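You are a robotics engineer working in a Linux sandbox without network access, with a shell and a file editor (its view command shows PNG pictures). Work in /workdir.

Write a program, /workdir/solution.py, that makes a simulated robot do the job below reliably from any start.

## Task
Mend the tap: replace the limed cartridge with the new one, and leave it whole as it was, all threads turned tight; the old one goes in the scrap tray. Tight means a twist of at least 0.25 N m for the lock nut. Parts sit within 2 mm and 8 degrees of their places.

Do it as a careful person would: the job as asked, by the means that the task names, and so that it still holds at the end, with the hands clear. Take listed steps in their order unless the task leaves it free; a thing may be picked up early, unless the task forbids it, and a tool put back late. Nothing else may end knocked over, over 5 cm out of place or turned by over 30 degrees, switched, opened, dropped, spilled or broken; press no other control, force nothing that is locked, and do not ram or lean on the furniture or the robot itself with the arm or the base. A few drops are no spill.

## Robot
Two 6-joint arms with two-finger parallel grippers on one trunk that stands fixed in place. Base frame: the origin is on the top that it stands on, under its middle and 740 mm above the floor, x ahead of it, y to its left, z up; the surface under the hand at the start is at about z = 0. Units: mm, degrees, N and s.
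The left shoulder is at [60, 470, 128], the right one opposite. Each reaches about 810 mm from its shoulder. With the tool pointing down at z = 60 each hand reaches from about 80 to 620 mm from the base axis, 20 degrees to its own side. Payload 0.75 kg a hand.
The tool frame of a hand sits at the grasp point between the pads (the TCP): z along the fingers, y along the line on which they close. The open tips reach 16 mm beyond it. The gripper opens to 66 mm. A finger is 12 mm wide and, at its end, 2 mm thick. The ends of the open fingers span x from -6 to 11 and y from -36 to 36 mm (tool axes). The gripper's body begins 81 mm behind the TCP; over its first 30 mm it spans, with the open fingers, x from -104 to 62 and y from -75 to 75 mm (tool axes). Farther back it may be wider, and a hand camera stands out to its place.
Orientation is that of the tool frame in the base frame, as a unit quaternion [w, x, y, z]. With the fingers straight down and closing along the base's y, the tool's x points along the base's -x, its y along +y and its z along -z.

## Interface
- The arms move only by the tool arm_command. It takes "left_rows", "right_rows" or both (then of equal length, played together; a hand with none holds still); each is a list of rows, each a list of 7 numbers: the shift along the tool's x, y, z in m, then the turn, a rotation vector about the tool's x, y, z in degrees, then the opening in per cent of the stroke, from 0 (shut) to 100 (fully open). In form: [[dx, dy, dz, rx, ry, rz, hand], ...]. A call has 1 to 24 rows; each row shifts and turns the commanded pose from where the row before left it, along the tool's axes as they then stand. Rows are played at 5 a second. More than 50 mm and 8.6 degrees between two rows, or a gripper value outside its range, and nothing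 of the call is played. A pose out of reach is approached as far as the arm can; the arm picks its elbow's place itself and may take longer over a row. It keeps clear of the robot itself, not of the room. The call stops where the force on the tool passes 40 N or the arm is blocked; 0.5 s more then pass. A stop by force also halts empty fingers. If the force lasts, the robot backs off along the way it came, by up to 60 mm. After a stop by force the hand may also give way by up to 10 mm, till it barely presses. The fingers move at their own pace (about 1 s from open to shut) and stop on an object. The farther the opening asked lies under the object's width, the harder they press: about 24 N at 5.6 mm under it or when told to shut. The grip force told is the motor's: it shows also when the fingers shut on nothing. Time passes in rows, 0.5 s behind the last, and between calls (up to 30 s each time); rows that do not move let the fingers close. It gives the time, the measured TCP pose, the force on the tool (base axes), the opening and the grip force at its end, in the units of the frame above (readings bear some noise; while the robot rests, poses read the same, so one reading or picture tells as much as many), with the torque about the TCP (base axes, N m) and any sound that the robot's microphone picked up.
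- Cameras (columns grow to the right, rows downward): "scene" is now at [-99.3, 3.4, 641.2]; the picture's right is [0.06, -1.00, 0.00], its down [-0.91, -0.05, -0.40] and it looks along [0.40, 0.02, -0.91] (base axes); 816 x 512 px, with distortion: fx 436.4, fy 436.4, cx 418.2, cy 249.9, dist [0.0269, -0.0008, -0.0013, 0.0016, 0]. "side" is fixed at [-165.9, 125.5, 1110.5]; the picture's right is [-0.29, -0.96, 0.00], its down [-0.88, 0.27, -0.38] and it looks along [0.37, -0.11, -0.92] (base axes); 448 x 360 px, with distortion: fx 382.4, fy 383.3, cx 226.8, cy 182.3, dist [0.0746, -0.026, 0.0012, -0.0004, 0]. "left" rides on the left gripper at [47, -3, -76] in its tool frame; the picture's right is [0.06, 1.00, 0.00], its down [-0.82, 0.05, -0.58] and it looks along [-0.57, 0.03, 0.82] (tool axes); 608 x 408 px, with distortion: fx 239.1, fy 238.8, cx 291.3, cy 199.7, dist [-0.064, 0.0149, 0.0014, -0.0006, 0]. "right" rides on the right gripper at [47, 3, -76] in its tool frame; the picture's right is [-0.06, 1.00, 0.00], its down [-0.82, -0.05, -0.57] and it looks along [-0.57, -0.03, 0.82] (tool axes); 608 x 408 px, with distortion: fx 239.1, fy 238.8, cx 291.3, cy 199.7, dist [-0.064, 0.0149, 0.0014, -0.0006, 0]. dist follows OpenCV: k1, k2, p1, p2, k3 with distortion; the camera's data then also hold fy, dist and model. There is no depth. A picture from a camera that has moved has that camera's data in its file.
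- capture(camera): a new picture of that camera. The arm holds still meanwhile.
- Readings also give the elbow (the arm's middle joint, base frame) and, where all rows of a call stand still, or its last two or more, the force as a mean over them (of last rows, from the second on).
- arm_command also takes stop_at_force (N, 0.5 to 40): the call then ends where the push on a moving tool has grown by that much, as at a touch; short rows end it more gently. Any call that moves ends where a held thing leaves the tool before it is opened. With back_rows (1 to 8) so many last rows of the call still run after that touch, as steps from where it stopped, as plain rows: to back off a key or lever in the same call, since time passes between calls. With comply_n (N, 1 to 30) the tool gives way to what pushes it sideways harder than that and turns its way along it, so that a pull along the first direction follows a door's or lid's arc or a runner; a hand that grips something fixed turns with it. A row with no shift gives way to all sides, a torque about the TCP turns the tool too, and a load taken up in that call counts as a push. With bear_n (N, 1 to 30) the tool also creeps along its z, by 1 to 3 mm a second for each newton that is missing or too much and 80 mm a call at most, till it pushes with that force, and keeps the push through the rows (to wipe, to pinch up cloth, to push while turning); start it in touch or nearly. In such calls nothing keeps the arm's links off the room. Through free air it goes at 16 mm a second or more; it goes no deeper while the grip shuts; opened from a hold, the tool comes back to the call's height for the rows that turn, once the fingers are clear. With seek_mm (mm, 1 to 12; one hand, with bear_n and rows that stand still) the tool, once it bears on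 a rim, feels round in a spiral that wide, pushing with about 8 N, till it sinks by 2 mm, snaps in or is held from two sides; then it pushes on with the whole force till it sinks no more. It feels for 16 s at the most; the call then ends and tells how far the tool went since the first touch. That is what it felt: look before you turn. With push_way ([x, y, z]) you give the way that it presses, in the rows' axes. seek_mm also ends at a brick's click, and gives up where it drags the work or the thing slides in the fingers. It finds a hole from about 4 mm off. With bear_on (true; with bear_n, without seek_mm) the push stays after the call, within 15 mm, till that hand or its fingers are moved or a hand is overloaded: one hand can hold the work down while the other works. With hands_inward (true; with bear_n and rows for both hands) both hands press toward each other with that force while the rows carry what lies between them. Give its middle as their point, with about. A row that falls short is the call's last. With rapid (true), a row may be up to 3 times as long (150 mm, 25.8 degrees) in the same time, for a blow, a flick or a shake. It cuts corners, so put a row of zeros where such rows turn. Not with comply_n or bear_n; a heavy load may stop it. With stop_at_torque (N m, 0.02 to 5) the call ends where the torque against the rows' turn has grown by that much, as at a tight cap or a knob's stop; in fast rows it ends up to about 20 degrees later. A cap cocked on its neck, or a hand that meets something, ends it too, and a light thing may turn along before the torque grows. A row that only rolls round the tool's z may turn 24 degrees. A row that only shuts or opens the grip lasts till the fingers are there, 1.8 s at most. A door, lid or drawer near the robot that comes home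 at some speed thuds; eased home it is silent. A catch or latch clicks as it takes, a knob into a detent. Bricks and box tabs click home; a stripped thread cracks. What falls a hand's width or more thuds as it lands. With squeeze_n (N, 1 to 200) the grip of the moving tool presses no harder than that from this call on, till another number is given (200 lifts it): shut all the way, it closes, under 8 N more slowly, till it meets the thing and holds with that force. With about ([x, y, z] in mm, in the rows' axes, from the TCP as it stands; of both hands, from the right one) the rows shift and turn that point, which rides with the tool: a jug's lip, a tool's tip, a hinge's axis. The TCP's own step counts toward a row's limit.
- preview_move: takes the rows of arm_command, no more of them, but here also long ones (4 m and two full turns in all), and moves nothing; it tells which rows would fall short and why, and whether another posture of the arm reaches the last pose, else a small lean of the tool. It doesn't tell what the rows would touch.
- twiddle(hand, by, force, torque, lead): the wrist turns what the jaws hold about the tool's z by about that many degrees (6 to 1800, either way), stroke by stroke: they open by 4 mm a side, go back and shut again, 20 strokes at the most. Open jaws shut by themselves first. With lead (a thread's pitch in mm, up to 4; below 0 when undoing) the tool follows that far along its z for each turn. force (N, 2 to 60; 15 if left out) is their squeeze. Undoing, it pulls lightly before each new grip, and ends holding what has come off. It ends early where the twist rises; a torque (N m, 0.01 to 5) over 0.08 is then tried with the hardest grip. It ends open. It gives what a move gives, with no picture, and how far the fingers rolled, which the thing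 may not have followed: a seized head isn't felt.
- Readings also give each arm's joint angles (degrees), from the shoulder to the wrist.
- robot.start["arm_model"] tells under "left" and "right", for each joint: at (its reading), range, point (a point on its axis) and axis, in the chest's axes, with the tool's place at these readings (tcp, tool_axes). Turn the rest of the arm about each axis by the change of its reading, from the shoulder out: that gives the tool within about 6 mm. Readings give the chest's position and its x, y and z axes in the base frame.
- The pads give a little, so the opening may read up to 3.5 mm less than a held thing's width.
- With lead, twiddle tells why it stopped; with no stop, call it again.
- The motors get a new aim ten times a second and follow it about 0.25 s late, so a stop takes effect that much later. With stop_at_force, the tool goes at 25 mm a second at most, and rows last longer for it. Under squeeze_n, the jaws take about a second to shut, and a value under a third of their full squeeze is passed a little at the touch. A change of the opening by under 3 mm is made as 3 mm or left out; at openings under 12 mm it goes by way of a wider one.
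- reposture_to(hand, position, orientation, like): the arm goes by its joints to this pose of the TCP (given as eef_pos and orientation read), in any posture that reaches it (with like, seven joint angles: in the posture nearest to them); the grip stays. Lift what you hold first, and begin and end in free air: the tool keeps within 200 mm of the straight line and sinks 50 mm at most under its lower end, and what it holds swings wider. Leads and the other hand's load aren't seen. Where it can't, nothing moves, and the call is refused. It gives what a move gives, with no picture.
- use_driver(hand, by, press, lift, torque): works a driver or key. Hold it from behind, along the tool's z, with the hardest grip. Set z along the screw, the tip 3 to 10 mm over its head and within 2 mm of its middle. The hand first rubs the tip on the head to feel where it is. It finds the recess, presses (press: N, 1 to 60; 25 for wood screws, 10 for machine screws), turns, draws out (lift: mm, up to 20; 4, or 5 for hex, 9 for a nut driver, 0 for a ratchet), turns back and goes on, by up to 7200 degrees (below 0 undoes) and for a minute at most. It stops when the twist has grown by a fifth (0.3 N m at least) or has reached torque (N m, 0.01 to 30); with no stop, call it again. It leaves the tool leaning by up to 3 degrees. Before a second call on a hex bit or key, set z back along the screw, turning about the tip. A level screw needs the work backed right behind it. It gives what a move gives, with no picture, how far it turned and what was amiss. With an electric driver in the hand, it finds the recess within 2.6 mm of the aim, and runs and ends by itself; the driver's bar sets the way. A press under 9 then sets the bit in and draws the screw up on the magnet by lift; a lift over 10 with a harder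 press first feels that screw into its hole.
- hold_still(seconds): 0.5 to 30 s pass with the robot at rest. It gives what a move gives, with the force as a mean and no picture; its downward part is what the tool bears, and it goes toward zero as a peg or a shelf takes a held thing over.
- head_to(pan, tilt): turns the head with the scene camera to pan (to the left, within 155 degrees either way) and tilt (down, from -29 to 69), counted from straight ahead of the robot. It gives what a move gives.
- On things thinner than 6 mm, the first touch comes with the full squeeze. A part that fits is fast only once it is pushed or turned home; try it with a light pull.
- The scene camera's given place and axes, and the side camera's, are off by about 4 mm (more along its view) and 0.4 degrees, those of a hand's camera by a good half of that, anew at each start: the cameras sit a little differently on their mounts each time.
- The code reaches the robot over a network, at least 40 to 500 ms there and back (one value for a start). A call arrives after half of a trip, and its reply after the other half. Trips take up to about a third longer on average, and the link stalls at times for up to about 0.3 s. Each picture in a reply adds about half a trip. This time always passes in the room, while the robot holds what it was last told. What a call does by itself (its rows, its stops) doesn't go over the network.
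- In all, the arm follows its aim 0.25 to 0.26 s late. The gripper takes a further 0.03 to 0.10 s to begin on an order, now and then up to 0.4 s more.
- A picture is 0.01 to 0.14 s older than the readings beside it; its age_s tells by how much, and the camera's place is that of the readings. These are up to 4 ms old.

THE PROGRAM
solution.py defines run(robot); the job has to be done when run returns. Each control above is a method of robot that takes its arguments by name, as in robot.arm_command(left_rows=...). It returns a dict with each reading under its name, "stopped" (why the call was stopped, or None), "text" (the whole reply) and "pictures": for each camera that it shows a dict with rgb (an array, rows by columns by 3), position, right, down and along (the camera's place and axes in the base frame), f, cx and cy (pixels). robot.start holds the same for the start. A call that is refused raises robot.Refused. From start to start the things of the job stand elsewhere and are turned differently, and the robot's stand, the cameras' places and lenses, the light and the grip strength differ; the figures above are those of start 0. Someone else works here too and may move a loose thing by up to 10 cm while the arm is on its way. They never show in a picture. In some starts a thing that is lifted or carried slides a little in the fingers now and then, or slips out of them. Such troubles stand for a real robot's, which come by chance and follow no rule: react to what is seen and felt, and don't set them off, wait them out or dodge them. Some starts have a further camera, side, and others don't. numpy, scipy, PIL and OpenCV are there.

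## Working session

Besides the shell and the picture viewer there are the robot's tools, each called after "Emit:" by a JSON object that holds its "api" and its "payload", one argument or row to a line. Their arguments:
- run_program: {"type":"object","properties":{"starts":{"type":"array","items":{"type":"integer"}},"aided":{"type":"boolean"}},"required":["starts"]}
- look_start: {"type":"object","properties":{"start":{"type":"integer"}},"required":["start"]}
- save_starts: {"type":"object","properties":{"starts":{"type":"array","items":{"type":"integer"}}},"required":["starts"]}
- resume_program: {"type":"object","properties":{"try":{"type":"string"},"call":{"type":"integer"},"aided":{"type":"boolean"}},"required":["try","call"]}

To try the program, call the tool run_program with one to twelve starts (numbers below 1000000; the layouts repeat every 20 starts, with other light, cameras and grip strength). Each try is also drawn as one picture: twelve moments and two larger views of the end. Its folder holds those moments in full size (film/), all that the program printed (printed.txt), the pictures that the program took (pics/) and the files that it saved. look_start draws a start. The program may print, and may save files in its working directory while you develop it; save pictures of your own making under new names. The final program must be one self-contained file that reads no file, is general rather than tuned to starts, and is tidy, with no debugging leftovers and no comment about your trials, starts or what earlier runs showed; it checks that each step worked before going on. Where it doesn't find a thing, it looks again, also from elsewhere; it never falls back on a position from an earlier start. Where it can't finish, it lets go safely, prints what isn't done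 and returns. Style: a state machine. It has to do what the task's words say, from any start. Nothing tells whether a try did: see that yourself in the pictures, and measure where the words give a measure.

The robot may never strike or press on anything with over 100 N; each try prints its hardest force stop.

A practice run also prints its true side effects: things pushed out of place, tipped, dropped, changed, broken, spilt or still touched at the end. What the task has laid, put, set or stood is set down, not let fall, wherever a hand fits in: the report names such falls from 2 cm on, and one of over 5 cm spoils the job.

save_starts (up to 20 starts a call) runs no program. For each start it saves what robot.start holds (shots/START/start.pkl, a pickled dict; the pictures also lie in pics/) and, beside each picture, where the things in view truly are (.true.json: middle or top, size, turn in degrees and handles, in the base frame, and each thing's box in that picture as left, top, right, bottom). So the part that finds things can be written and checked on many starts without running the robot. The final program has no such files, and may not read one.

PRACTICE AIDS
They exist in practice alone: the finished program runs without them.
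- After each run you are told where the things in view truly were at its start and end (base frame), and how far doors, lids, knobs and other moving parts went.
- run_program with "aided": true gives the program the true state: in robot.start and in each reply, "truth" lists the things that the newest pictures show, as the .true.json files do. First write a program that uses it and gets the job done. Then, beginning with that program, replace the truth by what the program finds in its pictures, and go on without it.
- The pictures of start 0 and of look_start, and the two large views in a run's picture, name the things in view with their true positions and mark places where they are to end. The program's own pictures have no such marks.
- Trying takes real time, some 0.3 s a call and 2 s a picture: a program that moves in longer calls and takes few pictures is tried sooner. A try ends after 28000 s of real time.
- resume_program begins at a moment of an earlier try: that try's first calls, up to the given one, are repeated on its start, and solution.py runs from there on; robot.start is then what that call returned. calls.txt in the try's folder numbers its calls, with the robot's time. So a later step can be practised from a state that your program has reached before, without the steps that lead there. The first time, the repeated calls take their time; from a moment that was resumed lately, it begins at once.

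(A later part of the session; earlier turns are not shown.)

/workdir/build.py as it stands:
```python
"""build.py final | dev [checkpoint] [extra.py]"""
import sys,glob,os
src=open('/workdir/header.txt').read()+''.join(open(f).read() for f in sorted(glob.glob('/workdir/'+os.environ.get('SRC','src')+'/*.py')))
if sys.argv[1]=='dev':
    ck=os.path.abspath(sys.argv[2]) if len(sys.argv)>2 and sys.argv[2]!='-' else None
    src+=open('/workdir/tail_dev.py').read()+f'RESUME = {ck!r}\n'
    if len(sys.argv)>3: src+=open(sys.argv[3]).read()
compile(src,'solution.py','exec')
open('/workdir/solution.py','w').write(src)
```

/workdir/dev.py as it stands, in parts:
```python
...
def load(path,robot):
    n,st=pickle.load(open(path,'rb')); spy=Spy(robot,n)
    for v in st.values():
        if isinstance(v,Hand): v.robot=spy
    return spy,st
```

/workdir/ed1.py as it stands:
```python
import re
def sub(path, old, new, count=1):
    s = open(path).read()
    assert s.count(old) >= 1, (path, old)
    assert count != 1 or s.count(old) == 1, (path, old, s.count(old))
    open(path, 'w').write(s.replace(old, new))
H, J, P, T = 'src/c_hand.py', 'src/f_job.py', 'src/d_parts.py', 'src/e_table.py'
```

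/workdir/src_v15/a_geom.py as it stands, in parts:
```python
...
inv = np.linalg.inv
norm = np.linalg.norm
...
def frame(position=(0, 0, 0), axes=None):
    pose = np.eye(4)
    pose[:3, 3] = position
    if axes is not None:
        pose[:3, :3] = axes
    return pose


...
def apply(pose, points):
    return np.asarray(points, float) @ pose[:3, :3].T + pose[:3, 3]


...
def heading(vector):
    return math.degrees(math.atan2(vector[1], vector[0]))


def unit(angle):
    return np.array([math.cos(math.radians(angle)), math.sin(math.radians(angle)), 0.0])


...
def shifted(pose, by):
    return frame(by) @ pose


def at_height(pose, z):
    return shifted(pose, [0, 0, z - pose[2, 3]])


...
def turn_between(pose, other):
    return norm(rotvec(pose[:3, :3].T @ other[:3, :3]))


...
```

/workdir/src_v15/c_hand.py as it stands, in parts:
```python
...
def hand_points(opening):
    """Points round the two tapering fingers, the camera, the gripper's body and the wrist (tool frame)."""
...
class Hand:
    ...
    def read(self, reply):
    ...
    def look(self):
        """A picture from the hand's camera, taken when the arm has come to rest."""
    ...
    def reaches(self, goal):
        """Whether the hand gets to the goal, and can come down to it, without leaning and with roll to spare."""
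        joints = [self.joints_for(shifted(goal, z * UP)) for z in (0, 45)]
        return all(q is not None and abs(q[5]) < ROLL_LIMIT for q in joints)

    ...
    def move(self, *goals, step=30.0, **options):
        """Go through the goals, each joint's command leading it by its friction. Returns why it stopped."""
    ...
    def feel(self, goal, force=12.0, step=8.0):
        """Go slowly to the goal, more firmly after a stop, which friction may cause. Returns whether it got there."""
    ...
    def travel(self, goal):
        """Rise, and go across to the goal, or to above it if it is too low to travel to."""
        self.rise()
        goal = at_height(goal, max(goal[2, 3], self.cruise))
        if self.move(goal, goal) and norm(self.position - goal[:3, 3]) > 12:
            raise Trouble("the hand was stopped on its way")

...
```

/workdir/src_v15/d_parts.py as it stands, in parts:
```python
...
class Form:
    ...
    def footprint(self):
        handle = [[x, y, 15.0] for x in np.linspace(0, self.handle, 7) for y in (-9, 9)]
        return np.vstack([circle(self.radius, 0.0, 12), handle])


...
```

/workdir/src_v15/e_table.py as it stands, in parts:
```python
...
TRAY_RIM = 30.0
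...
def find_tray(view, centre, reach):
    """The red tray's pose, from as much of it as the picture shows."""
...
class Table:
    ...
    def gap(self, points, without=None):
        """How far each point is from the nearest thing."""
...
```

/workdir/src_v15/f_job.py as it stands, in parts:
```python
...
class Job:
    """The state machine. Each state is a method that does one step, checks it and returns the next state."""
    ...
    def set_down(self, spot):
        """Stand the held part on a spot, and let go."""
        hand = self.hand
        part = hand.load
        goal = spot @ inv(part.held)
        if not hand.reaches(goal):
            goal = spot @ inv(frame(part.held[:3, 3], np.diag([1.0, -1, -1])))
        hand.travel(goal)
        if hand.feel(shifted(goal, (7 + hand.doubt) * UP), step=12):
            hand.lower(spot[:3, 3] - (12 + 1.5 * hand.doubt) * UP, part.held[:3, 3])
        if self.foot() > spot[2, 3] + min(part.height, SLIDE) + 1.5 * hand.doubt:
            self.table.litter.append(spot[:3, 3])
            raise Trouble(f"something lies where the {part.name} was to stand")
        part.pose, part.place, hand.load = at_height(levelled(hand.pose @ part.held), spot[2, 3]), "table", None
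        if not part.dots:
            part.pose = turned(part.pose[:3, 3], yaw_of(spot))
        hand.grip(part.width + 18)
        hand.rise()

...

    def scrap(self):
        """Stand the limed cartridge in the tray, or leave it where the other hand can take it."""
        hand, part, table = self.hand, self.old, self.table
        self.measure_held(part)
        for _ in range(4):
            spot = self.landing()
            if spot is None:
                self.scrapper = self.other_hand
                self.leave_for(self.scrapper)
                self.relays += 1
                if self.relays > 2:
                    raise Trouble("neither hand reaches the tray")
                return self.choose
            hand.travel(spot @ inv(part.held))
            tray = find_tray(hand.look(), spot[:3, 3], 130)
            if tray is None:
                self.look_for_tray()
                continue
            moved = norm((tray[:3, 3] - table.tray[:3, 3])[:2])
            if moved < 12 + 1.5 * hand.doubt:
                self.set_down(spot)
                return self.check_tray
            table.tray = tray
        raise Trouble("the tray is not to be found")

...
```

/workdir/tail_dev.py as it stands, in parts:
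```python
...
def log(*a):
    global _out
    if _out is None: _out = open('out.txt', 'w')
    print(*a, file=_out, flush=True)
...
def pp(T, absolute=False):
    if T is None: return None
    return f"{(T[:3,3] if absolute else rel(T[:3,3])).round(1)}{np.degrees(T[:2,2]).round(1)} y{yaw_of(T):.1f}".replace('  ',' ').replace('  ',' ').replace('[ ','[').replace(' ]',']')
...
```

View /workdir/runs/082_start908/film.png

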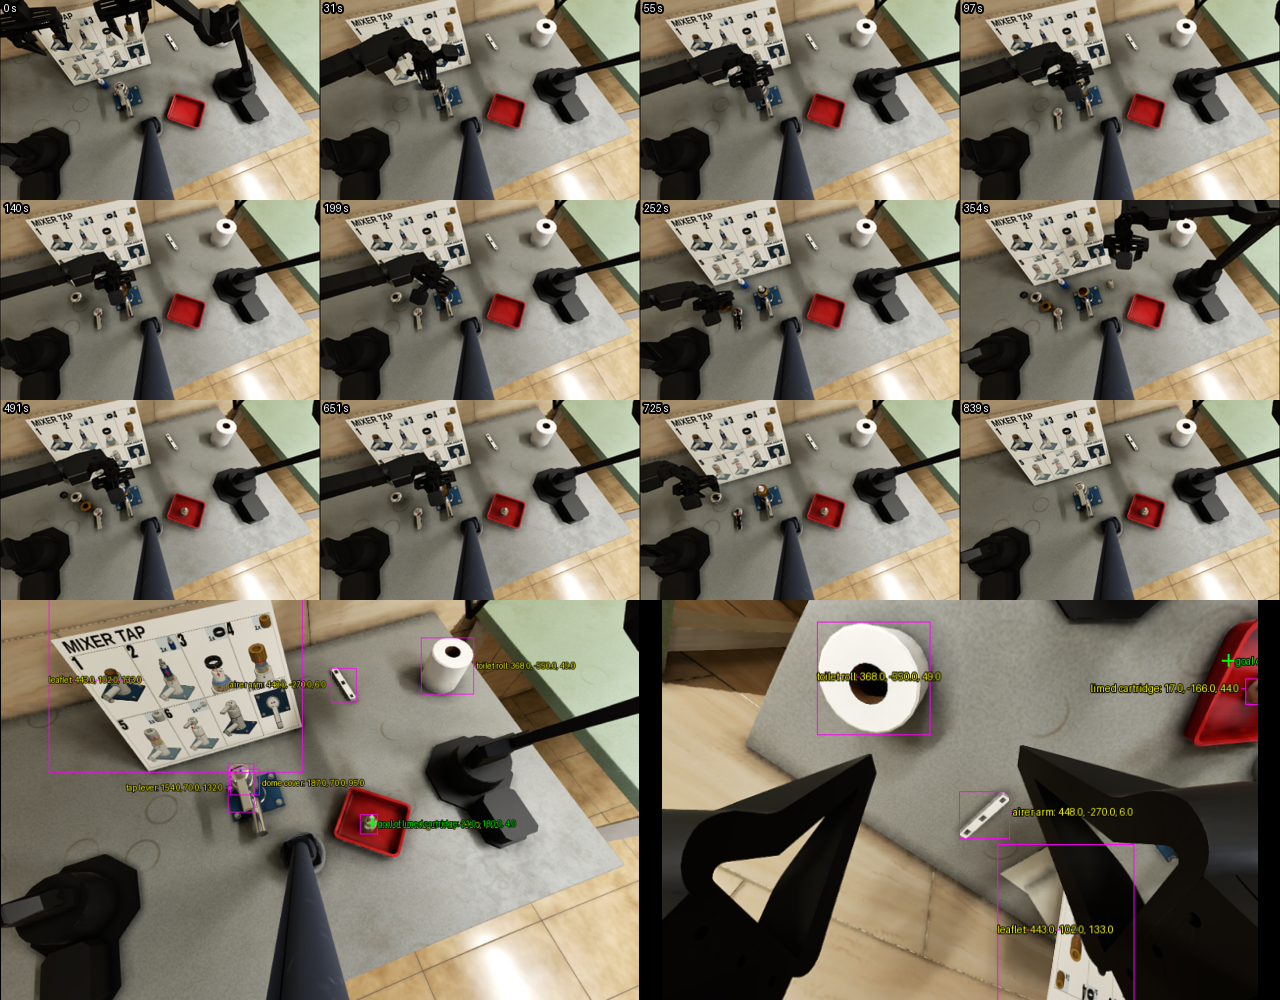

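Emit:
{"api": "run_program", "payload": {
  "starts": [912,913,914,915,916,917,918,919,1002,1004,1008,1011],
  "aided": false
}}

```text
start 912: the program ran to its end; ended at 862 s after 471 calls; force stops 0; side effects: none; picture: runs/083_start912/film.png
truly, at the start (base frame, mm): cartridge middle [82.0, 215.0, 40.0], turned 89.0 degrees; dome cover middle [238.0, 120.0, 95.0], turned -90.0 degrees; tap lever middle [204.0, 120.0, 132.0], turned -90.0 degrees; scrap tray top [168.0, -110.0, 4.0], turned -97.0 degrees; toilet roll middle [418.0, -500.0, 49.0], turned -11.0 degrees; leaflet middle [507.0, 131.0, 133.0], turned -102.0 degrees; airer arm middle [498.0, -220.0, 6.0], turned 6.0 degrees
truly, at the end (base frame, mm): cartridge middle [238.0, 120.0, 93.0], turned -89.0 degrees; dome cover middle [237.0, 120.0, 95.0], turned -91.0 degrees; tap lever middle [204.0, 119.0, 132.0], turned -90.0 degrees; limed cartridge middle [165.0, -115.0, 44.0], turned -94.0 degrees; scrap tray top [168.0, -110.0, 4.0], turned -97.0 degrees; toilet roll middle [418.0, -500.0, 49.0], turned -11.0 degrees; airer arm middle [498.0, -220.0, 6.0], turned 6.0 degrees; leaflet middle [507.0, 131.0, 133.0], turned -102.0 degrees
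The lever is on the table.
The dome cover is on the table.
The lock nut is on the table.
The pressure ring is on the table.
The limed cartridge is in the tray.
The new cartridge is on the tap.
The pressure ring is on the tap.
The lock nut is on the tap.
The dome cover is on the tap.
The lever is on the tap.
The tap is mended.

start 913: the program ran to its end; ended at 857 s after 422 calls; force stops 0; side effects: none; picture: runs/083_start913/film.png
truly, at the start (base frame, mm): cartridge middle [221.0, 274.0, 40.0], turned -34.0 degrees; dome cover middle [338.0, 120.0, 95.0], turned -90.0 degrees; tap lever middle [304.0, 120.0, 132.0], turned -90.0 degrees; scrap tray top [172.0, -59.0, 4.0], turned -84.0 degrees; toilet roll middle [518.0, -500.0, 49.0], turned -11.0 degrees; leaflet middle [551.0, 73.0, 133.0], turned -93.0 degrees
truly, at the end (base frame, mm): cartridge middle [338.0, 120.0, 93.0], turned -90.0 degrees; dome cover middle [338.0, 120.0, 95.0], turned -90.0 degrees; tap lever middle [304.0, 120.0, 132.0], turned -90.0 degrees; limed cartridge middle [175.0, -61.0, 44.0], turned -90.0 degrees; scrap tray top [172.0, -59.0, 4.0], turned -84.0 degrees; toilet roll middle [518.0, -500.0, 49.0], turned -11.0 degrees
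The lever is on the table.
The dome cover is on the table.
The lock nut is on the table.
The pressure ring is on the table.
Setback: the limed cartridge slipped.
The limed cartridge is in the tray.
The new cartridge is on the tap.
The pressure ring is on the tap.
The lock nut is on the tap.
The dome cover is on the tap.
The lever is on the tap.
The tap is mended.

start 914: the program ran to its end; ended at 826 s after 428 calls; force stops 0; side effects: none; picture: runs/083_start914/film.png
truly, at the start (base frame, mm): cartridge middle [400.0, 49.0, 40.0], turned -55.0 degrees; dome cover middle [338.0, 170.0, 95.0], turned -90.0 degrees; tap lever middle [304.0, 170.0, 132.0], turned -90.0 degrees; scrap tray top [207.0, -9.0, 4.0], turned -116.0 degrees; leaflet middle [589.0, 233.0, 133.0], turned -97.0 degrees; toilet roll middle [518.0, -450.0, 49.0], turned -11.0 degrees
truly, at the end (base frame, mm): cartridge middle [338.0, 170.0, 93.0], turned -90.0 degrees; dome cover middle [338.0, 170.0, 95.0], turned -90.0 degrees; tap lever middle [304.0, 170.0, 132.0], turned -90.0 degrees; limed cartridge middle [207.0, -10.0, 44.0], turned -89.0 degrees; scrap tray top [207.0, -9.0, 4.0], turned -116.0 degrees; toilet roll middle [518.0, -450.0, 49.0], turned -11.0 degrees; leaflet middle [589.0, 233.0, 133.0], turned -97.0 degrees
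The lever is on the table.
The dome cover is on the table.
The lock nut is on the table.
The pressure ring is on the table.
The limed cartridge is in the tray.
The new cartridge is on the tap.
The pressure ring is on the tap.
The lock nut is on the tap.
The dome cover is on the tap.
The lever is on the tap.
The tap is mended.

start 915: the program ran to its end; ended at 873 s after 507 calls; force stops 0; side effects: none; picture: runs/083_start915/film.png
truly, at the start (base frame, mm): cartridge middle [189.0, 105.0, 40.0], turned 149.0 degrees; dome cover middle [238.0, 20.0, 95.0], turned -90.0 degrees; tap lever middle [204.0, 20.0, 132.0], turned -90.0 degrees; scrap tray top [206.0, -158.0, 4.0], turned -127.0 degrees; leaflet middle [477.0, 121.0, 133.0], turned -104.0 degrees; scrap tray middle [206.0, -158.0, 15.0], turned -127.0 degrees; airer arm middle [498.0, -320.0, 6.0], turned 6.0 degrees
truly, at the end (base frame, mm): cartridge middle [238.0, 20.0, 93.0], turned -90.0 degrees; dome cover middle [238.0, 21.0, 95.0], turned -91.0 degrees; tap lever middle [204.0, 20.0, 132.0], turned -90.0 degrees; limed cartridge middle [209.0, -159.0, 44.0], turned -89.0 degrees; scrap tray top [206.0, -158.0, 4.0], turned -127.0 degrees; toilet roll middle [418.0, -600.0, 49.0], turned -11.0 degrees; airer arm middle [498.0, -320.0, 6.0], turned 6.0 degrees; scrap tray middle [206.0, -158.0, 15.0], turned -127.0 degrees; leaflet middle [477.0, 121.0, 133.0], turned -104.0 degrees
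The lever is on the table.
The dome cover is on the table.
The lock nut is on the table.
The pressure ring is on the table.
The limed cartridge is in the tray.
The new cartridge is on the tap.
The pressure ring is on the tap.
Setback: the lock nut is no longer where it was.
The lock nut is on the tap.
The dome cover is on the tap.
The lever is on the tap.
The tap is mended.

start 916: the program ran to its end; ended at 827 s after 501 calls; force stops 0; side effects: none; picture: runs/083_start916/film.png
truly, at the start (base frame, mm): cartridge middle [303.0, 162.0, 40.0], turned 114.0 degrees; dome cover middle [288.0, 20.0, 95.0], turned -90.0 degrees; tap lever middle [254.0, 20.0, 132.0], turned -90.0 degrees; scrap tray top [208.0, -261.0, 4.0], turned -78.0 degrees; scrap tray middle [208.0, -261.0, 15.0], turned -78.0 degrees; leaflet middle [520.0, -36.0, 133.0], turned -111.0 degrees; airer arm middle [548.0, -320.0, 6.0], turned 6.0 degrees
truly, at the end (base frame, mm): cartridge middle [288.0, 20.0, 93.0], turned -89.0 degrees; dome cover middle [287.0, 20.0, 95.0], turned -90.0 degrees; tap lever middle [254.0, 19.0, 132.0], turned -89.0 degrees; limed cartridge middle [206.0, -263.0, 44.0], turned -91.0 degrees; scrap tray top [208.0, -261.0, 4.0], turned -78.0 degrees; toilet roll middle [468.0, -600.0, 49.0], turned -11.0 degrees; scrap tray middle [208.0, -261.0, 15.0], turned -78.0 degrees; airer arm middle [548.0, -320.0, 6.0], turned 6.0 degrees
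The lever is on the table.
The dome cover is on the table.
The lock nut is on the table.
The pressure ring is on the table.
The limed cartridge is in the tray.
The new cartridge is on the tap.
The pressure ring is on the tap.
The lock nut is on the tap.
The dome cover is on the tap.
The lever is on the tap.
The tap is mended.

start 917: the program ran to its end; ended at 785 s after 444 calls; force stops 0; side effects: none; picture: runs/083_start917/film.png
truly, at the start (base frame, mm): cartridge middle [207.0, 380.0, 40.0], turned -162.0 degrees; dome cover middle [288.0, 170.0, 95.0], turned -90.0 degrees; tap lever middle [254.0, 170.0, 132.0], turned -90.0 degrees; scrap tray top [194.0, -15.0, 4.0], turned -96.0 degrees; toilet roll middle [468.0, -450.0, 49.0], turned -11.0 degrees; leaflet middle [500.0, 221.0, 133.0], turned -93.0 degrees
truly, at the end (base frame, mm): cartridge middle [288.0, 170.0, 93.0], turned -90.0 degrees; dome cover middle [288.0, 170.0, 95.0], turned -91.0 degrees; tap lever middle [254.0, 170.0, 132.0], turned -90.0 degrees; limed cartridge middle [194.0, -16.0, 44.0], turned -90.0 degrees; scrap tray top [194.0, -15.0, 4.0], turned -96.0 degrees; toilet roll middle [468.0, -450.0, 49.0], turned -11.0 degrees; leaflet middle [500.0, 221.0, 133.0], turned -93.0 degrees
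The lever is on the table.
The dome cover is on the table.
The lock nut is on the table.
The pressure ring is on the table.
The limed cartridge is in the tray.
The new cartridge is on the tap.
The pressure ring is on the tap.
The lock nut is on the tap.
The dome cover is on the tap.
The lever is on the tap.
The tap is mended.

start 918: the program ran to its end; ended at 920 s after 512 calls; force stops 0; side effects: none; picture: runs/083_start918/film.png
truly, at the start (base frame, mm): cartridge middle [312.0, 359.0, 40.0], turned -54.0 degrees; dome cover middle [288.0, 220.0, 95.0], turned -90.0 degrees; tap lever middle [254.0, 220.0, 132.0], turned -90.0 degrees; scrap tray top [284.0, -93.0, 4.0], turned -127.0 degrees; toilet roll middle [468.0, -400.0, 49.0], turned -11.0 degrees; leaflet middle [545.0, 284.0, 133.0], turned -75.0 degrees
truly, at the end (base frame, mm): cartridge middle [288.0, 220.0, 93.0], turned -91.0 degrees; dome cover middle [287.0, 220.0, 95.0], turned -90.0 degrees; tap lever middle [254.0, 220.0, 132.0], turned -91.0 degrees; limed cartridge middle [273.0, -90.0, 44.0], turned -88.0 degrees; scrap tray top [284.0, -93.0, 4.0], turned -127.0 degrees; toilet roll middle [468.0, -400.0, 49.0], turned -11.0 degrees; leaflet middle [545.0, 284.0, 133.0], turned -75.0 degrees
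The lever is on the table.
The dome cover is on the table.
The lock nut is on the table.
The pressure ring is on the table.
Setback: the limed cartridge is no longer where it was.
The limed cartridge is in the tray.
The new cartridge is on the tap.
The pressure ring is on the tap.
The lock nut is on the tap.
The dome cover is on the tap.
The lever is on the tap.
The tap is mended.

start 919: the program ran to its end; ended at 995 s after 506 calls; force stops 0; side effects: none; picture: runs/083_start919/film.png
truly, at the start (base frame, mm): cartridge middle [216.0, 109.0, 40.0], turned -117.0 degrees; dome cover middle [288.0, 20.0, 95.0], turned -90.0 degrees; tap lever middle [254.0, 20.0, 132.0], turned -90.0 degrees; scrap tray top [174.0, -204.0, 4.0], turned -102.0 degrees; scrap tray middle [174.0, -204.0, 15.0], turned -102.0 degrees; leaflet middle [571.0, 116.0, 133.0], turned -86.0 degrees
truly, at the end (base frame, mm): cartridge middle [288.0, 20.0, 93.0], turned -91.0 degrees; dome cover middle [288.0, 20.0, 95.0], turned -90.0 degrees; tap lever middle [254.0, 20.0, 132.0], turned -91.0 degrees; limed cartridge middle [179.0, -214.0, 44.0], turned -86.0 degrees; scrap tray top [174.0, -203.0, 4.0], turned -102.0 degrees; toilet roll middle [468.0, -600.0, 49.0], turned -11.0 degrees; airer arm middle [548.0, -320.0, 6.0], turned 6.0 degrees; scrap tray middle [174.0, -203.0, 15.0], turned -102.0 degrees
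The lever is on the table.
The dome cover is on the table.
The lock nut is on the table.
The pressure ring is on the table.
The limed cartridge is in the tray.
The new cartridge is on the tap.
The pressure ring is on the tap.
The lock nut is on the tap.
The dome cover is on the tap.
The lever is on the tap.
The tap is mended.

start 1002: the program ran to its end; ended at 794 s after 431 calls; force stops 0; side effects: none; picture: runs/083_start1002/film.png
truly, at the start (base frame, mm): cartridge middle [270.0, 116.0, 40.0], turned -53.0 degrees; dome cover middle [388.0, 70.0, 95.0], turned -90.0 degrees; tap lever middle [354.0, 70.0, 132.0], turned -90.0 degrees; scrap tray top [255.0, -80.0, 4.0], turned -121.0 degrees; scrap tray middle [255.0, -80.0, 15.0], turned -121.0 degrees; leaflet middle [635.0, 14.0, 133.0], turned -91.0 degrees
truly, at the end (base frame, mm): cartridge middle [388.0, 70.0, 93.0], turned -90.0 degrees; dome cover middle [388.0, 71.0, 95.0], turned -90.0 degrees; tap lever middle [354.0, 70.0, 132.0], turned -90.0 degrees; limed cartridge middle [251.0, -62.0, 44.0], turned -90.0 degrees; scrap tray top [255.0, -81.0, 4.0], turned -121.0 degrees; toilet roll middle [568.0, -550.0, 49.0], turned -11.0 degrees
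The lever is on the table.
The dome cover is on the table.
The lock nut is on the table.
The pressure ring is on the table.
The limed cartridge is in the tray.
The new cartridge is on the tap.
The pressure ring is on the tap.
The lock nut is on the tap.
The dome cover is on the tap.
The lever is on the tap.
The tap is mended.

start 1004: the program ran to its end; ended at 854 s after 482 calls; force stops 0; side effects: none; picture: runs/083_start1004/film.png
truly, at the start (base frame, mm): cartridge middle [414.0, 127.0, 40.0], turned 58.0 degrees; dome cover middle [338.0, 20.0, 95.0], turned -90.0 degrees; tap lever middle [304.0, 20.0, 132.0], turned -90.0 degrees; scrap tray top [236.0, -158.0, 4.0], turned -121.0 degrees; scrap tray middle [236.0, -158.0, 15.0], turned -121.0 degrees; leaflet middle [606.0, 2.0, 133.0], turned -101.0 degrees
truly, at the end (base frame, mm): cartridge middle [338.0, 20.0, 93.0], turned -90.0 degrees; dome cover middle [338.0, 20.0, 95.0], turned -90.0 degrees; tap lever middle [304.0, 21.0, 132.0], turned -90.0 degrees; limed cartridge middle [249.0, -154.0, 44.0], turned -89.0 degrees; scrap tray top [236.0, -158.0, 4.0], turned -121.0 degrees; toilet roll middle [518.0, -600.0, 49.0], turned -11.0 degrees; airer arm middle [598.0, -320.0, 6.0], turned 6.0 degrees; scrap tray middle [236.0, -158.0, 15.0], turned -121.0 degrees
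The lever is on the table.
The dome cover is on the table.
The lock nut is on the table.
The pressure ring is on the table.
The limed cartridge is in the tray.
The new cartridge is on the tap.
The pressure ring is on the tap.
The lock nut is on the tap.
The dome cover is on the tap.
The lever is on the tap.
The tap is mended.

start 1008: the program ran to its end; ended at 979 s after 486 calls; force stops 0; side effects: none; picture: runs/083_start1008/film.png
truly, at the start (base frame, mm): cartridge middle [293.0, 163.0, 40.0], turned 29.0 degrees; dome cover middle [188.0, 70.0, 95.0], turned -90.0 degrees; tap lever middle [154.0, 70.0, 132.0], turned -90.0 degrees; scrap tray top [21.0, -180.0, 4.0], turned -129.0 degrees; leaflet middle [443.0, 102.0, 133.0], turned -90.0 degrees; toilet roll middle [368.0, -550.0, 49.0], turned -11.0 degrees; airer arm middle [448.0, -270.0, 6.0], turned 6.0 degrees
truly, at the end (base frame, mm): cartridge middle [188.0, 70.0, 93.0], turned -91.0 degrees; dome cover middle [188.0, 70.0, 95.0], turned -89.0 degrees; tap lever middle [154.0, 70.0, 132.0], turned -91.0 degrees; limed cartridge middle [22.0, -165.0, 44.0], turned -93.0 degrees; scrap tray top [21.0, -180.0, 4.0], turned -129.0 degrees; toilet roll middle [368.0, -550.0, 49.0], turned -11.0 degrees; airer arm middle [448.0, -270.0, 6.0], turned 6.0 degrees; leaflet middle [443.0, 102.0, 133.0], turned -90.0 degrees
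The lever is on the table.
The dome cover is on the table.
The lock nut is on the table.
The pressure ring is on the table.
The limed cartridge is in the tray.
The new cartridge is on the tap.
The pressure ring is on the tap.
The lock nut is on the tap.
Setback: the dome cover is no longer where it was.
The dome cover is on the tap.
The lever is on the tap.
The tap is mended.

start 1011: the program ran to its end; ended at 850 s after 485 calls; force stops 0; side effects: mx limed was dropped, not set down; picture: runs/083_start1011/film.png
truly, at the start (base frame, mm): cartridge middle [344.0, 105.0, 40.0], turned -157.0 degrees; dome cover middle [338.0, 20.0, 95.0], turned -90.0 degrees; tap lever middle [304.0, 20.0, 132.0], turned -90.0 degrees; scrap tray top [277.0, -183.0, 4.0], turned -122.0 degrees; scrap tray middle [277.0, -183.0, 15.0], turned -122.0 degrees; leaflet middle [545.0, 4.0, 133.0], turned -72.0 degrees
truly, at the end (base frame, mm): cartridge middle [338.0, 20.0, 93.0], turned -90.0 degrees; dome cover middle [338.0, 20.0, 95.0], turned -89.0 degrees; tap lever middle [304.0, 20.0, 132.0], turned -90.0 degrees; limed cartridge middle [248.0, -178.0, 44.0], turned -84.0 degrees; scrap tray top [277.0, -183.0, 4.0], turned -122.0 degrees; toilet roll middle [518.0, -600.0, 49.0], turned -11.0 degrees; scrap tray middle [277.0, -183.0, 15.0], turned -122.0 degrees; airer arm middle [598.0, -320.0, 6.0], turned 6.0 degrees
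The lever is on the table.
The dome cover is on the table.
The lock nut is on the table.
The pressure ring is on the table.
Setback: the limed cartridge slipped.
The limed cartridge is in the tray.
The new cartridge is on the tap.
The pressure ring is on the tap.
The lock nut is on the tap.
The dome cover is on the tap.
The lever is on the tap.
The tap is mended.
```

```bash
cd /workdir && ls runs/083_start1011 runs/083_start1011/pics | head -70 | tr '\n' ' '; echo; cat runs/083_start1011/printed.txt | head -20; sed -n '160,225p' runs/083_start1011/calls.txt | cut -c1-160
```

```text
runs/083_start1011: calls.txt film film.png pics printed.txt solution.py  runs/083_start1011/pics: 000_left.json 000_left.png 000_right.json 000_right.png 000_scene.json 000_scene.png 000_side.json 000_side.png 004_scene.json 004_scene.png 007_left.json 007_left.png 011_right.json 011_right.png 015_left.json 015_left.png 018_left.json 018_left.png 022_left.json 022_left.png 026_left.json 026_left.png 029_left.json 029_left.png 033_left.json 033_left.png 046_left.json 046_left.png 075_left.json 075_left.png 088_left.json 088_left.png 149_left.json 149_left.png 163_left.json 163_left.png 175_left.json 175_left.png 179_left.json 179_left.png 203_left.json 203_left.png 221_right.json 221_right.png 227_right.json 227_right.png 231_right.json 231_right.png 243_right.json 243_right.png 251_right.json 251_right.png 259_left.json 259_left.png 265_left.json 265_left.png 269_left.json 269_left.png 280_left.json 280_left.png 308_left.json 
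The lever is on the table.
The dome cover is on the table.
The lock nut is on the table.
The pressure ring is on the table.
Setback: the limed cartridge slipped.
The limed cartridge is in the tray.
The new cartridge is on the tap.
The pressure ring is on the tap.
The lock nut is on the tap.
The dome cover is on the tap.
The lever is on the tap.
The tap is mended.
160 296.6 s arm_command
161 298.3 s arm_command
162 299.3 s arm_command
163 300.3 s arm_command
164 301.3 s arm_command
165 302.3 s arm_command
166 303.9 s arm_command
167 306.7 s arm_command
168 307.9 s arm_command
169 309.5 s hold_still
170 309.6 s capture
171 314.5 s arm_command
172 315.8 s arm_command
173 320.4 s arm_command
174 321.4 s arm_command
175 322.5 s arm_command
176 323.5 s arm_command
177 324.5 s arm_command
178 325.6 s arm_command
179 327.0 s arm_command
180 330.0 s arm_command
181 334.7 s arm_command
182 335.9 s arm_command
183 341.4 s arm_command
184 343.4 s arm_command
185 345.2 s hold_still
186 345.3 s capture
187 347.9 s arm_command
188 348.9 s arm_command
189 352.2 s arm_command
190 353.8 s hold_still
191 353.9 s capture
192 356.7 s arm_command
193 358.6 s arm_command
194 360.2 s hold_still
195 360.3 s capture
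196 362.6 s arm_command
197 363.6 s arm_command
198 364.7 s arm_command
199 365.7 s arm_command
200 366.7 s arm_command
201 367.7 s arm_command
202 369.4 s arm_command
203 370.6 s arm_command
204 373.6 s arm_command
205 375.2 s hold_still
206 375.3 s capture
207 377.8 s arm_command
208 379.0 s arm_command
209 380.6 s arm_command
210 381.6 s arm_command
211 383.3 s arm_command
212 384.3 s arm_command
213 385.9 s hold_still
214 386.0 s capture
215 391.7 s arm_command
216 393.3 s arm_command
217 394.7 s arm_command
218 400.1 s arm_command
219 401.8 s arm_command
220 403.4 s hold_still
221 403.5 s capture
222 410.0 s arm_command
223 415.4 s arm_command
224 418.7 s arm_command
225 420.3 s hold_still
```

```bash
cd /workdir && grep -a -l "check_tray\|search_table limed" runs/*/out.txt | wc -l; grep -a -B1 -A1 "something_in True" runs/*/out.txt | grep -a -c "something_in"; for f in $(grep -a -l "search_table limed" runs/*/out.txt); do awk -v f=$f '/^== /{s=$2} /something_in True/ && s=="search_table" {print f}' $f; done; grep -n "def something_in" -A22 src/e_table.py; grep -n "TRAY_" src/e_table.py | head
```

```text
161
122
runs/059_start33/out.txt
runs/059_start37/out.txt
runs/070_start629/out.txt
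runs/072_start629/out.txt
runs/073_start629/out.txt
78:def something_in(view, tray):
79-    """Whether a thing of a cartridge's size hides the red of the tray's floor."""
80-    grid = flat_grid(15 * UP, max(TRAY_HALF), 2)
81-    pixels = view.project(apply(tray, grid))
82-    pale = (sample(view.redness, pixels) < 0.22) & view.shows(pixels) & (box_distance(grid, TRAY_HALF) < -16)
83-    return cv2.morphologyEx(pale.astype(np.uint8), cv2.MORPH_OPEN, np.ones((7, 7))).sum() > 150
84-
85-
86-def find_blue_cartridge(view, table):
87-    """The place of the new cartridge, by its vivid blue."""
88-    grid = flat_grid(table.tap[:3, 3] + 10 * UP, 380, 2)
89-    pixels = view.project(grid)
90-    vivid = np.clip(sample(view.vividness, pixels) - 0.1, 0, 0.25) * sample(view.blue, pixels)
91-    score = blurred(vivid * view.shows(pixels), 5) * (table.gap(grid - 2 * UP) > 3)
92-    if score.max() < 0.04 * np.median(view.grey):
93-        return None
94-    return grid.reshape(-1, 3)[score.argmax()] * [1, 1, 0]
95-
96-
97-class Table:
98-    """What stands on the table, and where there is room."""
99-
100-    def __init__(self, tap, leaflet, tray, parts, shoulders):
5:TRAY_HALF = (79.0, 69.0)
6:TRAY_RIM = 30.0
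7:TRAY_FLOOR = 4.0
71:    grid = flat_grid(np.array([*centre[:2], TRAY_RIM - 4]), reach + 110, 3)
74:    tray, score = best_box(red, grid, TRAY_HALF, lambda d: np.clip(-d / 3, -1, 1) * (d < 18), range(-90, 90, 6))
80:    grid = flat_grid(15 * UP, max(TRAY_HALF), 2)
82:    pale = (sample(view.redness, pixels) < 0.22) & view.shows(pixels) & (box_distance(grid, TRAY_HALF) < -16)
119:            yield self.tray, np.subtract(TRAY_HALF, 10), 10, TRAY_RIM, 0
```

```bash
cd /workdir && python3 - <<'E'
import cv2, json, numpy as np
d='runs/083_start1011/pics/'
ims=[]
for n in ('231_right','243_right','251_right'):
    im=cv2.imread(d+n+'.png'); j=json.load(open(d+n+'.json')); print(n,{k:j[k] for k in j if k in('position','along')})
    ims.append(cv2.resize(im,(456,306)))
cv2.imwrite('v/m.png',np.hstack(ims))
E
for r in 059_start33 059_start37 070_start629 072_start629 073_start629; do echo "## $r"; grep -a -B12 "something_in True" runs/$r/out.txt | grep -a '^==\|^!!\|LOOK\|something' | cut -c1-140; done; grep -n "def find_tray" -A10 src/e_table.py
```

```text
231_right {'position': [236.0, -25.8, 157.8], 'along': [-0.5681, -0.2902, -0.7701]}
243_right {'position': [238.4, -37.0, 255.5], 'along': [-0.5245, -0.2297, -0.8198]}
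251_right {'position': [298.0, -183.6, 258.3], 'along': [-0.5727, 0.0333, -0.8191]}
## 059_start33
!! TROUBLE Trouble the limed cartridge is not to be found
== recover limed cartridge (call 287, t=12)
== search_table limed cartridge (call 288, t=619)
  [292] LOOK limed cartridge=[-128.5 -147.3   44. ]/-92.0/t0
      something_in True 
## 059_start37
!! DROP limed cartridge [-93.9 -185.3 183.6][0.4 0.1] y-179.9
!! TROUBLE Slip dropped
== after_slip limed cartridge (call 173, t=337)
== search_table limed cartridge (call 176, t=342)
  [180] LOOK limed cartridge=[ -72.9 -158.9   44. ]/-91.0/t0
      something_in True 
## 070_start629
!! DROP limed cartridge [-8.3 -191.3 183.7][-0.1 0.2] y-179.8
!! TROUBLE Slip dropped ('limed cartridge', 'tray') at [  -8. -191.  184.]
== after_slip limed cartridge (call 181, t=321)
== search_table limed cartridge (call 184, t=325)
  [188] LOOK limed cartridge=[  -8.8 -184.8   44. ]/-88.0/t18
      something_in True 
## 072_start629
== search_table limed cartridge (call 184, t=325)
  [188] LOOK limed cartridge=[  -8.8 -184.8   44. ]/-88.0/t18
      something_in True 
== check_tray limed cartridge (call 241, t=431)
  [245] LOOK limed cartridge=[ -10.8 -184.8   44. ]/-91.0/t0
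      something_in True 
## 073_start629
== search_table limed cartridge (call 184, t=325)
  [188] LOOK limed cartridge=[  -8.8 -184.8   44. ]/-88.0/t18
      something_in True 
== check_tray limed cartridge (call 241, t=430)
  [245] LOOK limed cartridge=[   4.2 -146.8   44. ]/-91.0/t0
      something_in True 
69:def find_tray(view, centre, reach):
70-    """The red tray's pose, from as much of it as the picture shows."""
71-    grid = flat_grid(np.array([*centre[:2], TRAY_RIM - 4]), reach + 110, 3)
72-    pixels = view.project(grid)
73-    red = np.where(sample(view.redness, pixels) > 0.15, 1.0, -1.0) * view.shows(pixels)
74-    tray, score = best_box(red, grid, TRAY_HALF, lambda d: np.clip(-d / 3, -1, 1) * (d < 18), range(-90, 90, 6))
75-    return tray if score > 0.15 else None
76-
77-
78-def something_in(view, tray):
79-    """Whether a thing of a cartridge's size hides the red of the tray's floor."""
```

View /workdir/v/m.png

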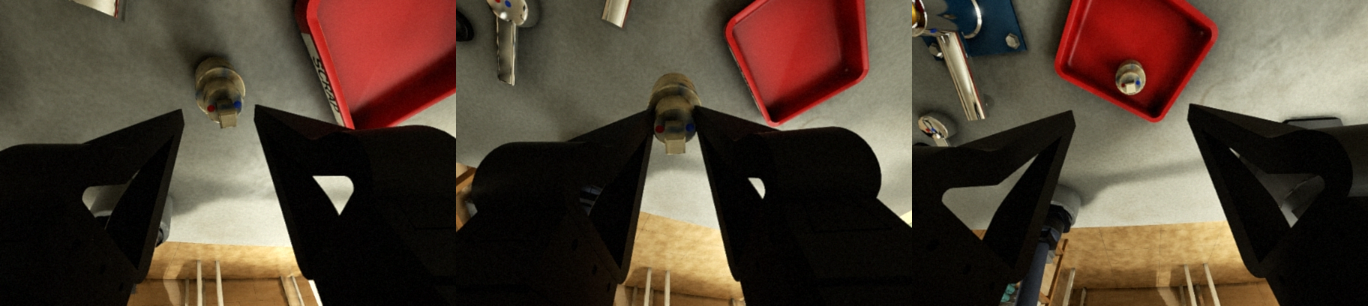

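```bash
cd /workdir && python3 - <<'E'
import glob,re,numpy as np,collections
res=collections.defaultdict(list); multi=[]
for f in sorted(glob.glob('runs/0[5-8]*/out.txt')):
    t=open(f,errors='ignore').read()
    for blk in re.findall(r'== scrap limed.*?(?=\n== )',t,re.S):
        if blk.count('find_tray')>1: multi.append((f[5:-8],[l.strip()[:50] for l in blk.split('\n') if 'find_tray' in l]))
        if 'find_tray' not in blk or 'TROUBLE' in blk: continue
        m=re.findall(r'\] ([lr])1 opening=(?:40\.6|52)\S* \[\S+ +\S+ +([\d.]+) *\]',blk)
        if m and float(m[-1][1])>50: res[m[-1][0]].append(float(m[-1][1]))
for k,v in res.items(): v=np.array(v); print(k,len(v),v.mean().round(1),v.std().round(1),np.percentile(v,[0,2,10,50,90,98,100]).round(1))
print(len(multi)); [print(m) for m in multi[:14]]
E
grep -n "PLATE_HALF =" src/*.py; grep -n "def shows" -A8 src/b_view.py; grep -n "def hide_fingers" -A14 src/b_view.py; grep -n "redness" src/b_view.py
```

```text
r 82 67.7 2.7 [60.5 61.6 64.7 67.6 70.8 73.1 78. ]
l 25 69.0 1.5 [65.7 65.7 67.5 69.3 70.7 71.6 71.7]
4
('054_start32', ['find_tray [-67.2 -139.3 0.][0. 0.] y-78.0', 'find_tray [-40.9 -286.4 0.][0. 0.] y42.0', 'find_tray [-2.9 -163.5 0.][0. 0.] y-42.0', 'find_tray [-72.8 -265.4 0.][0. 0.] y-12.0'])
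('054_start32', ['find_tray [-22.1 -151.1 0.][0. 0.] y42.0', 'find_tray [-77. -255.9 0.][0. 0.] y-6.0', 'find_tray [-56.1 -168.3 0.][0. 0.] y-18.0'])
('054_start32', ['find_tray [-64.2 -252.5 0.][0. 0.] y-6.0', 'find_tray [-55.3 -158.9 0.][0. 0.] y-18.0', 'find_tray [10.1 -300.  0.][0. 0.] y42.0'])
('054_start32', ['find_tray [-65.8 -191.8 0.][0. 0.] y-6.0', 'find_tray [-60.7 -236.6 0.][0. 0.] y-90.0', 'find_tray [-61.6 -236.4 0.][0. 0.] y84.0'])
src/b_view.py:132:PLATE_HALF = (50.0, 65.0)
75:    def shows(self, pixels):
76-        """Which pixels are in the picture and not behind a finger."""
77-        return self.inside(pixels, 1) & (sample(self.free, pixels) > 0)
78-
79-
80-def sample(image, pixels):
81-    return map_coordinates(image, [pixels[..., 1], pixels[..., 0]], order=1, mode="nearest")
82-
83-
69:    def hide_fingers(self, mount, opening):
70-        for side in (-1, 1):
71-            points = [tip + way * up for tip, way in finger_lines(side, opening) for up in range(-1, 80, 10)]
72-            cv2.fillConvexPoly(self.free, cv2.convexHull(self.project(points, mount).astype(np.int32)), 0)
73-        self.free = cv2.erode(self.free, np.ones((7, 7)))
74-
75-    def shows(self, pixels):
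76-        """Which pixels are in the picture and not behind a finger."""
77-        return self.inside(pixels, 1) & (sample(self.free, pixels) > 0)
78-
79-
80-def sample(image, pixels):
81-    return map_coordinates(image, [pixels[..., 1], pixels[..., 0]], order=1, mode="nearest")
82-
83-
22:        self.redness = (self.red - np.maximum(self.green, self.blue)) / (self.red + self.green + 20)
```

```bash
cd /workdir && python3 - <<'E'
from ed1 import *
sub(J, '''            goal = spot @ inv(frame(part.held[:3, 3], np.diag([1.0, -1, -1])))
        hand.travel(goal)
''', '''            goal = spot @ inv(frame(part.held[:3, 3], np.diag([1.0, -1, -1])))
        if norm((hand.pose - goal)[:2, 3]) > 8 or turn_between(hand.pose, goal) > 5:
            hand.travel(goal)
''')
sub(J, '''    def scrap(self):
''', '''    def come_over(self, spot):
        """Bring the limed cartridge over a spot in the tray: from the side and just over the rim, if there is room."""
        hand, part, table = self.hand, self.old, self.table
        end, grip = at_height(spot, TRAY_RIM + 16), inv(part.held)
        for turn in (0, 20, -20, 40, -40, 60, -60, 80, -80):
            start = shifted(end, 135 * unit(heading(hand.position - end[:3, 3]) + turn))
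            points = np.vstack([part.footprint(), apply(grip, hand_points(part.width))])
            room = min(table.gap(apply(pose, points), "tray").min() for pose in np.linspace(start, end, 6))
            if room > 20 and hand.reaches(start @ grip):
                hand.travel(start @ grip)
                if hand.feel(start @ grip, step=15) and not hand.move(end @ grip, end @ grip, step=15):
                    return
                break
        hand.travel(end @ grip)

    def scrap(self):
''')
sub(J, '''            hand.travel(spot @ inv(part.held))
            tray = find_tray(hand.look(), spot[:3, 3], 130)
''', '''            self.come_over(spot)
            tray = find_tray(hand.look(), spot[:3, 3], 130)
''')
E
cat > x_stop3.py <<'E'
_choose = Job.choose
def choose(j):
    if j.plan and j.part is j.new: return None
    return _choose(j)
Job.choose = choose
_come = Job.come_over
def come(j, spot):
    log('   COME_OVER tray', pp(j.table.tray), 'spot', pp(spot)); return _come(j, spot)
Job.come_over = come
E
awk 'length>120' src/*.py; python3 build.py dev - x_stop3.py
```

```text
(no output)
```

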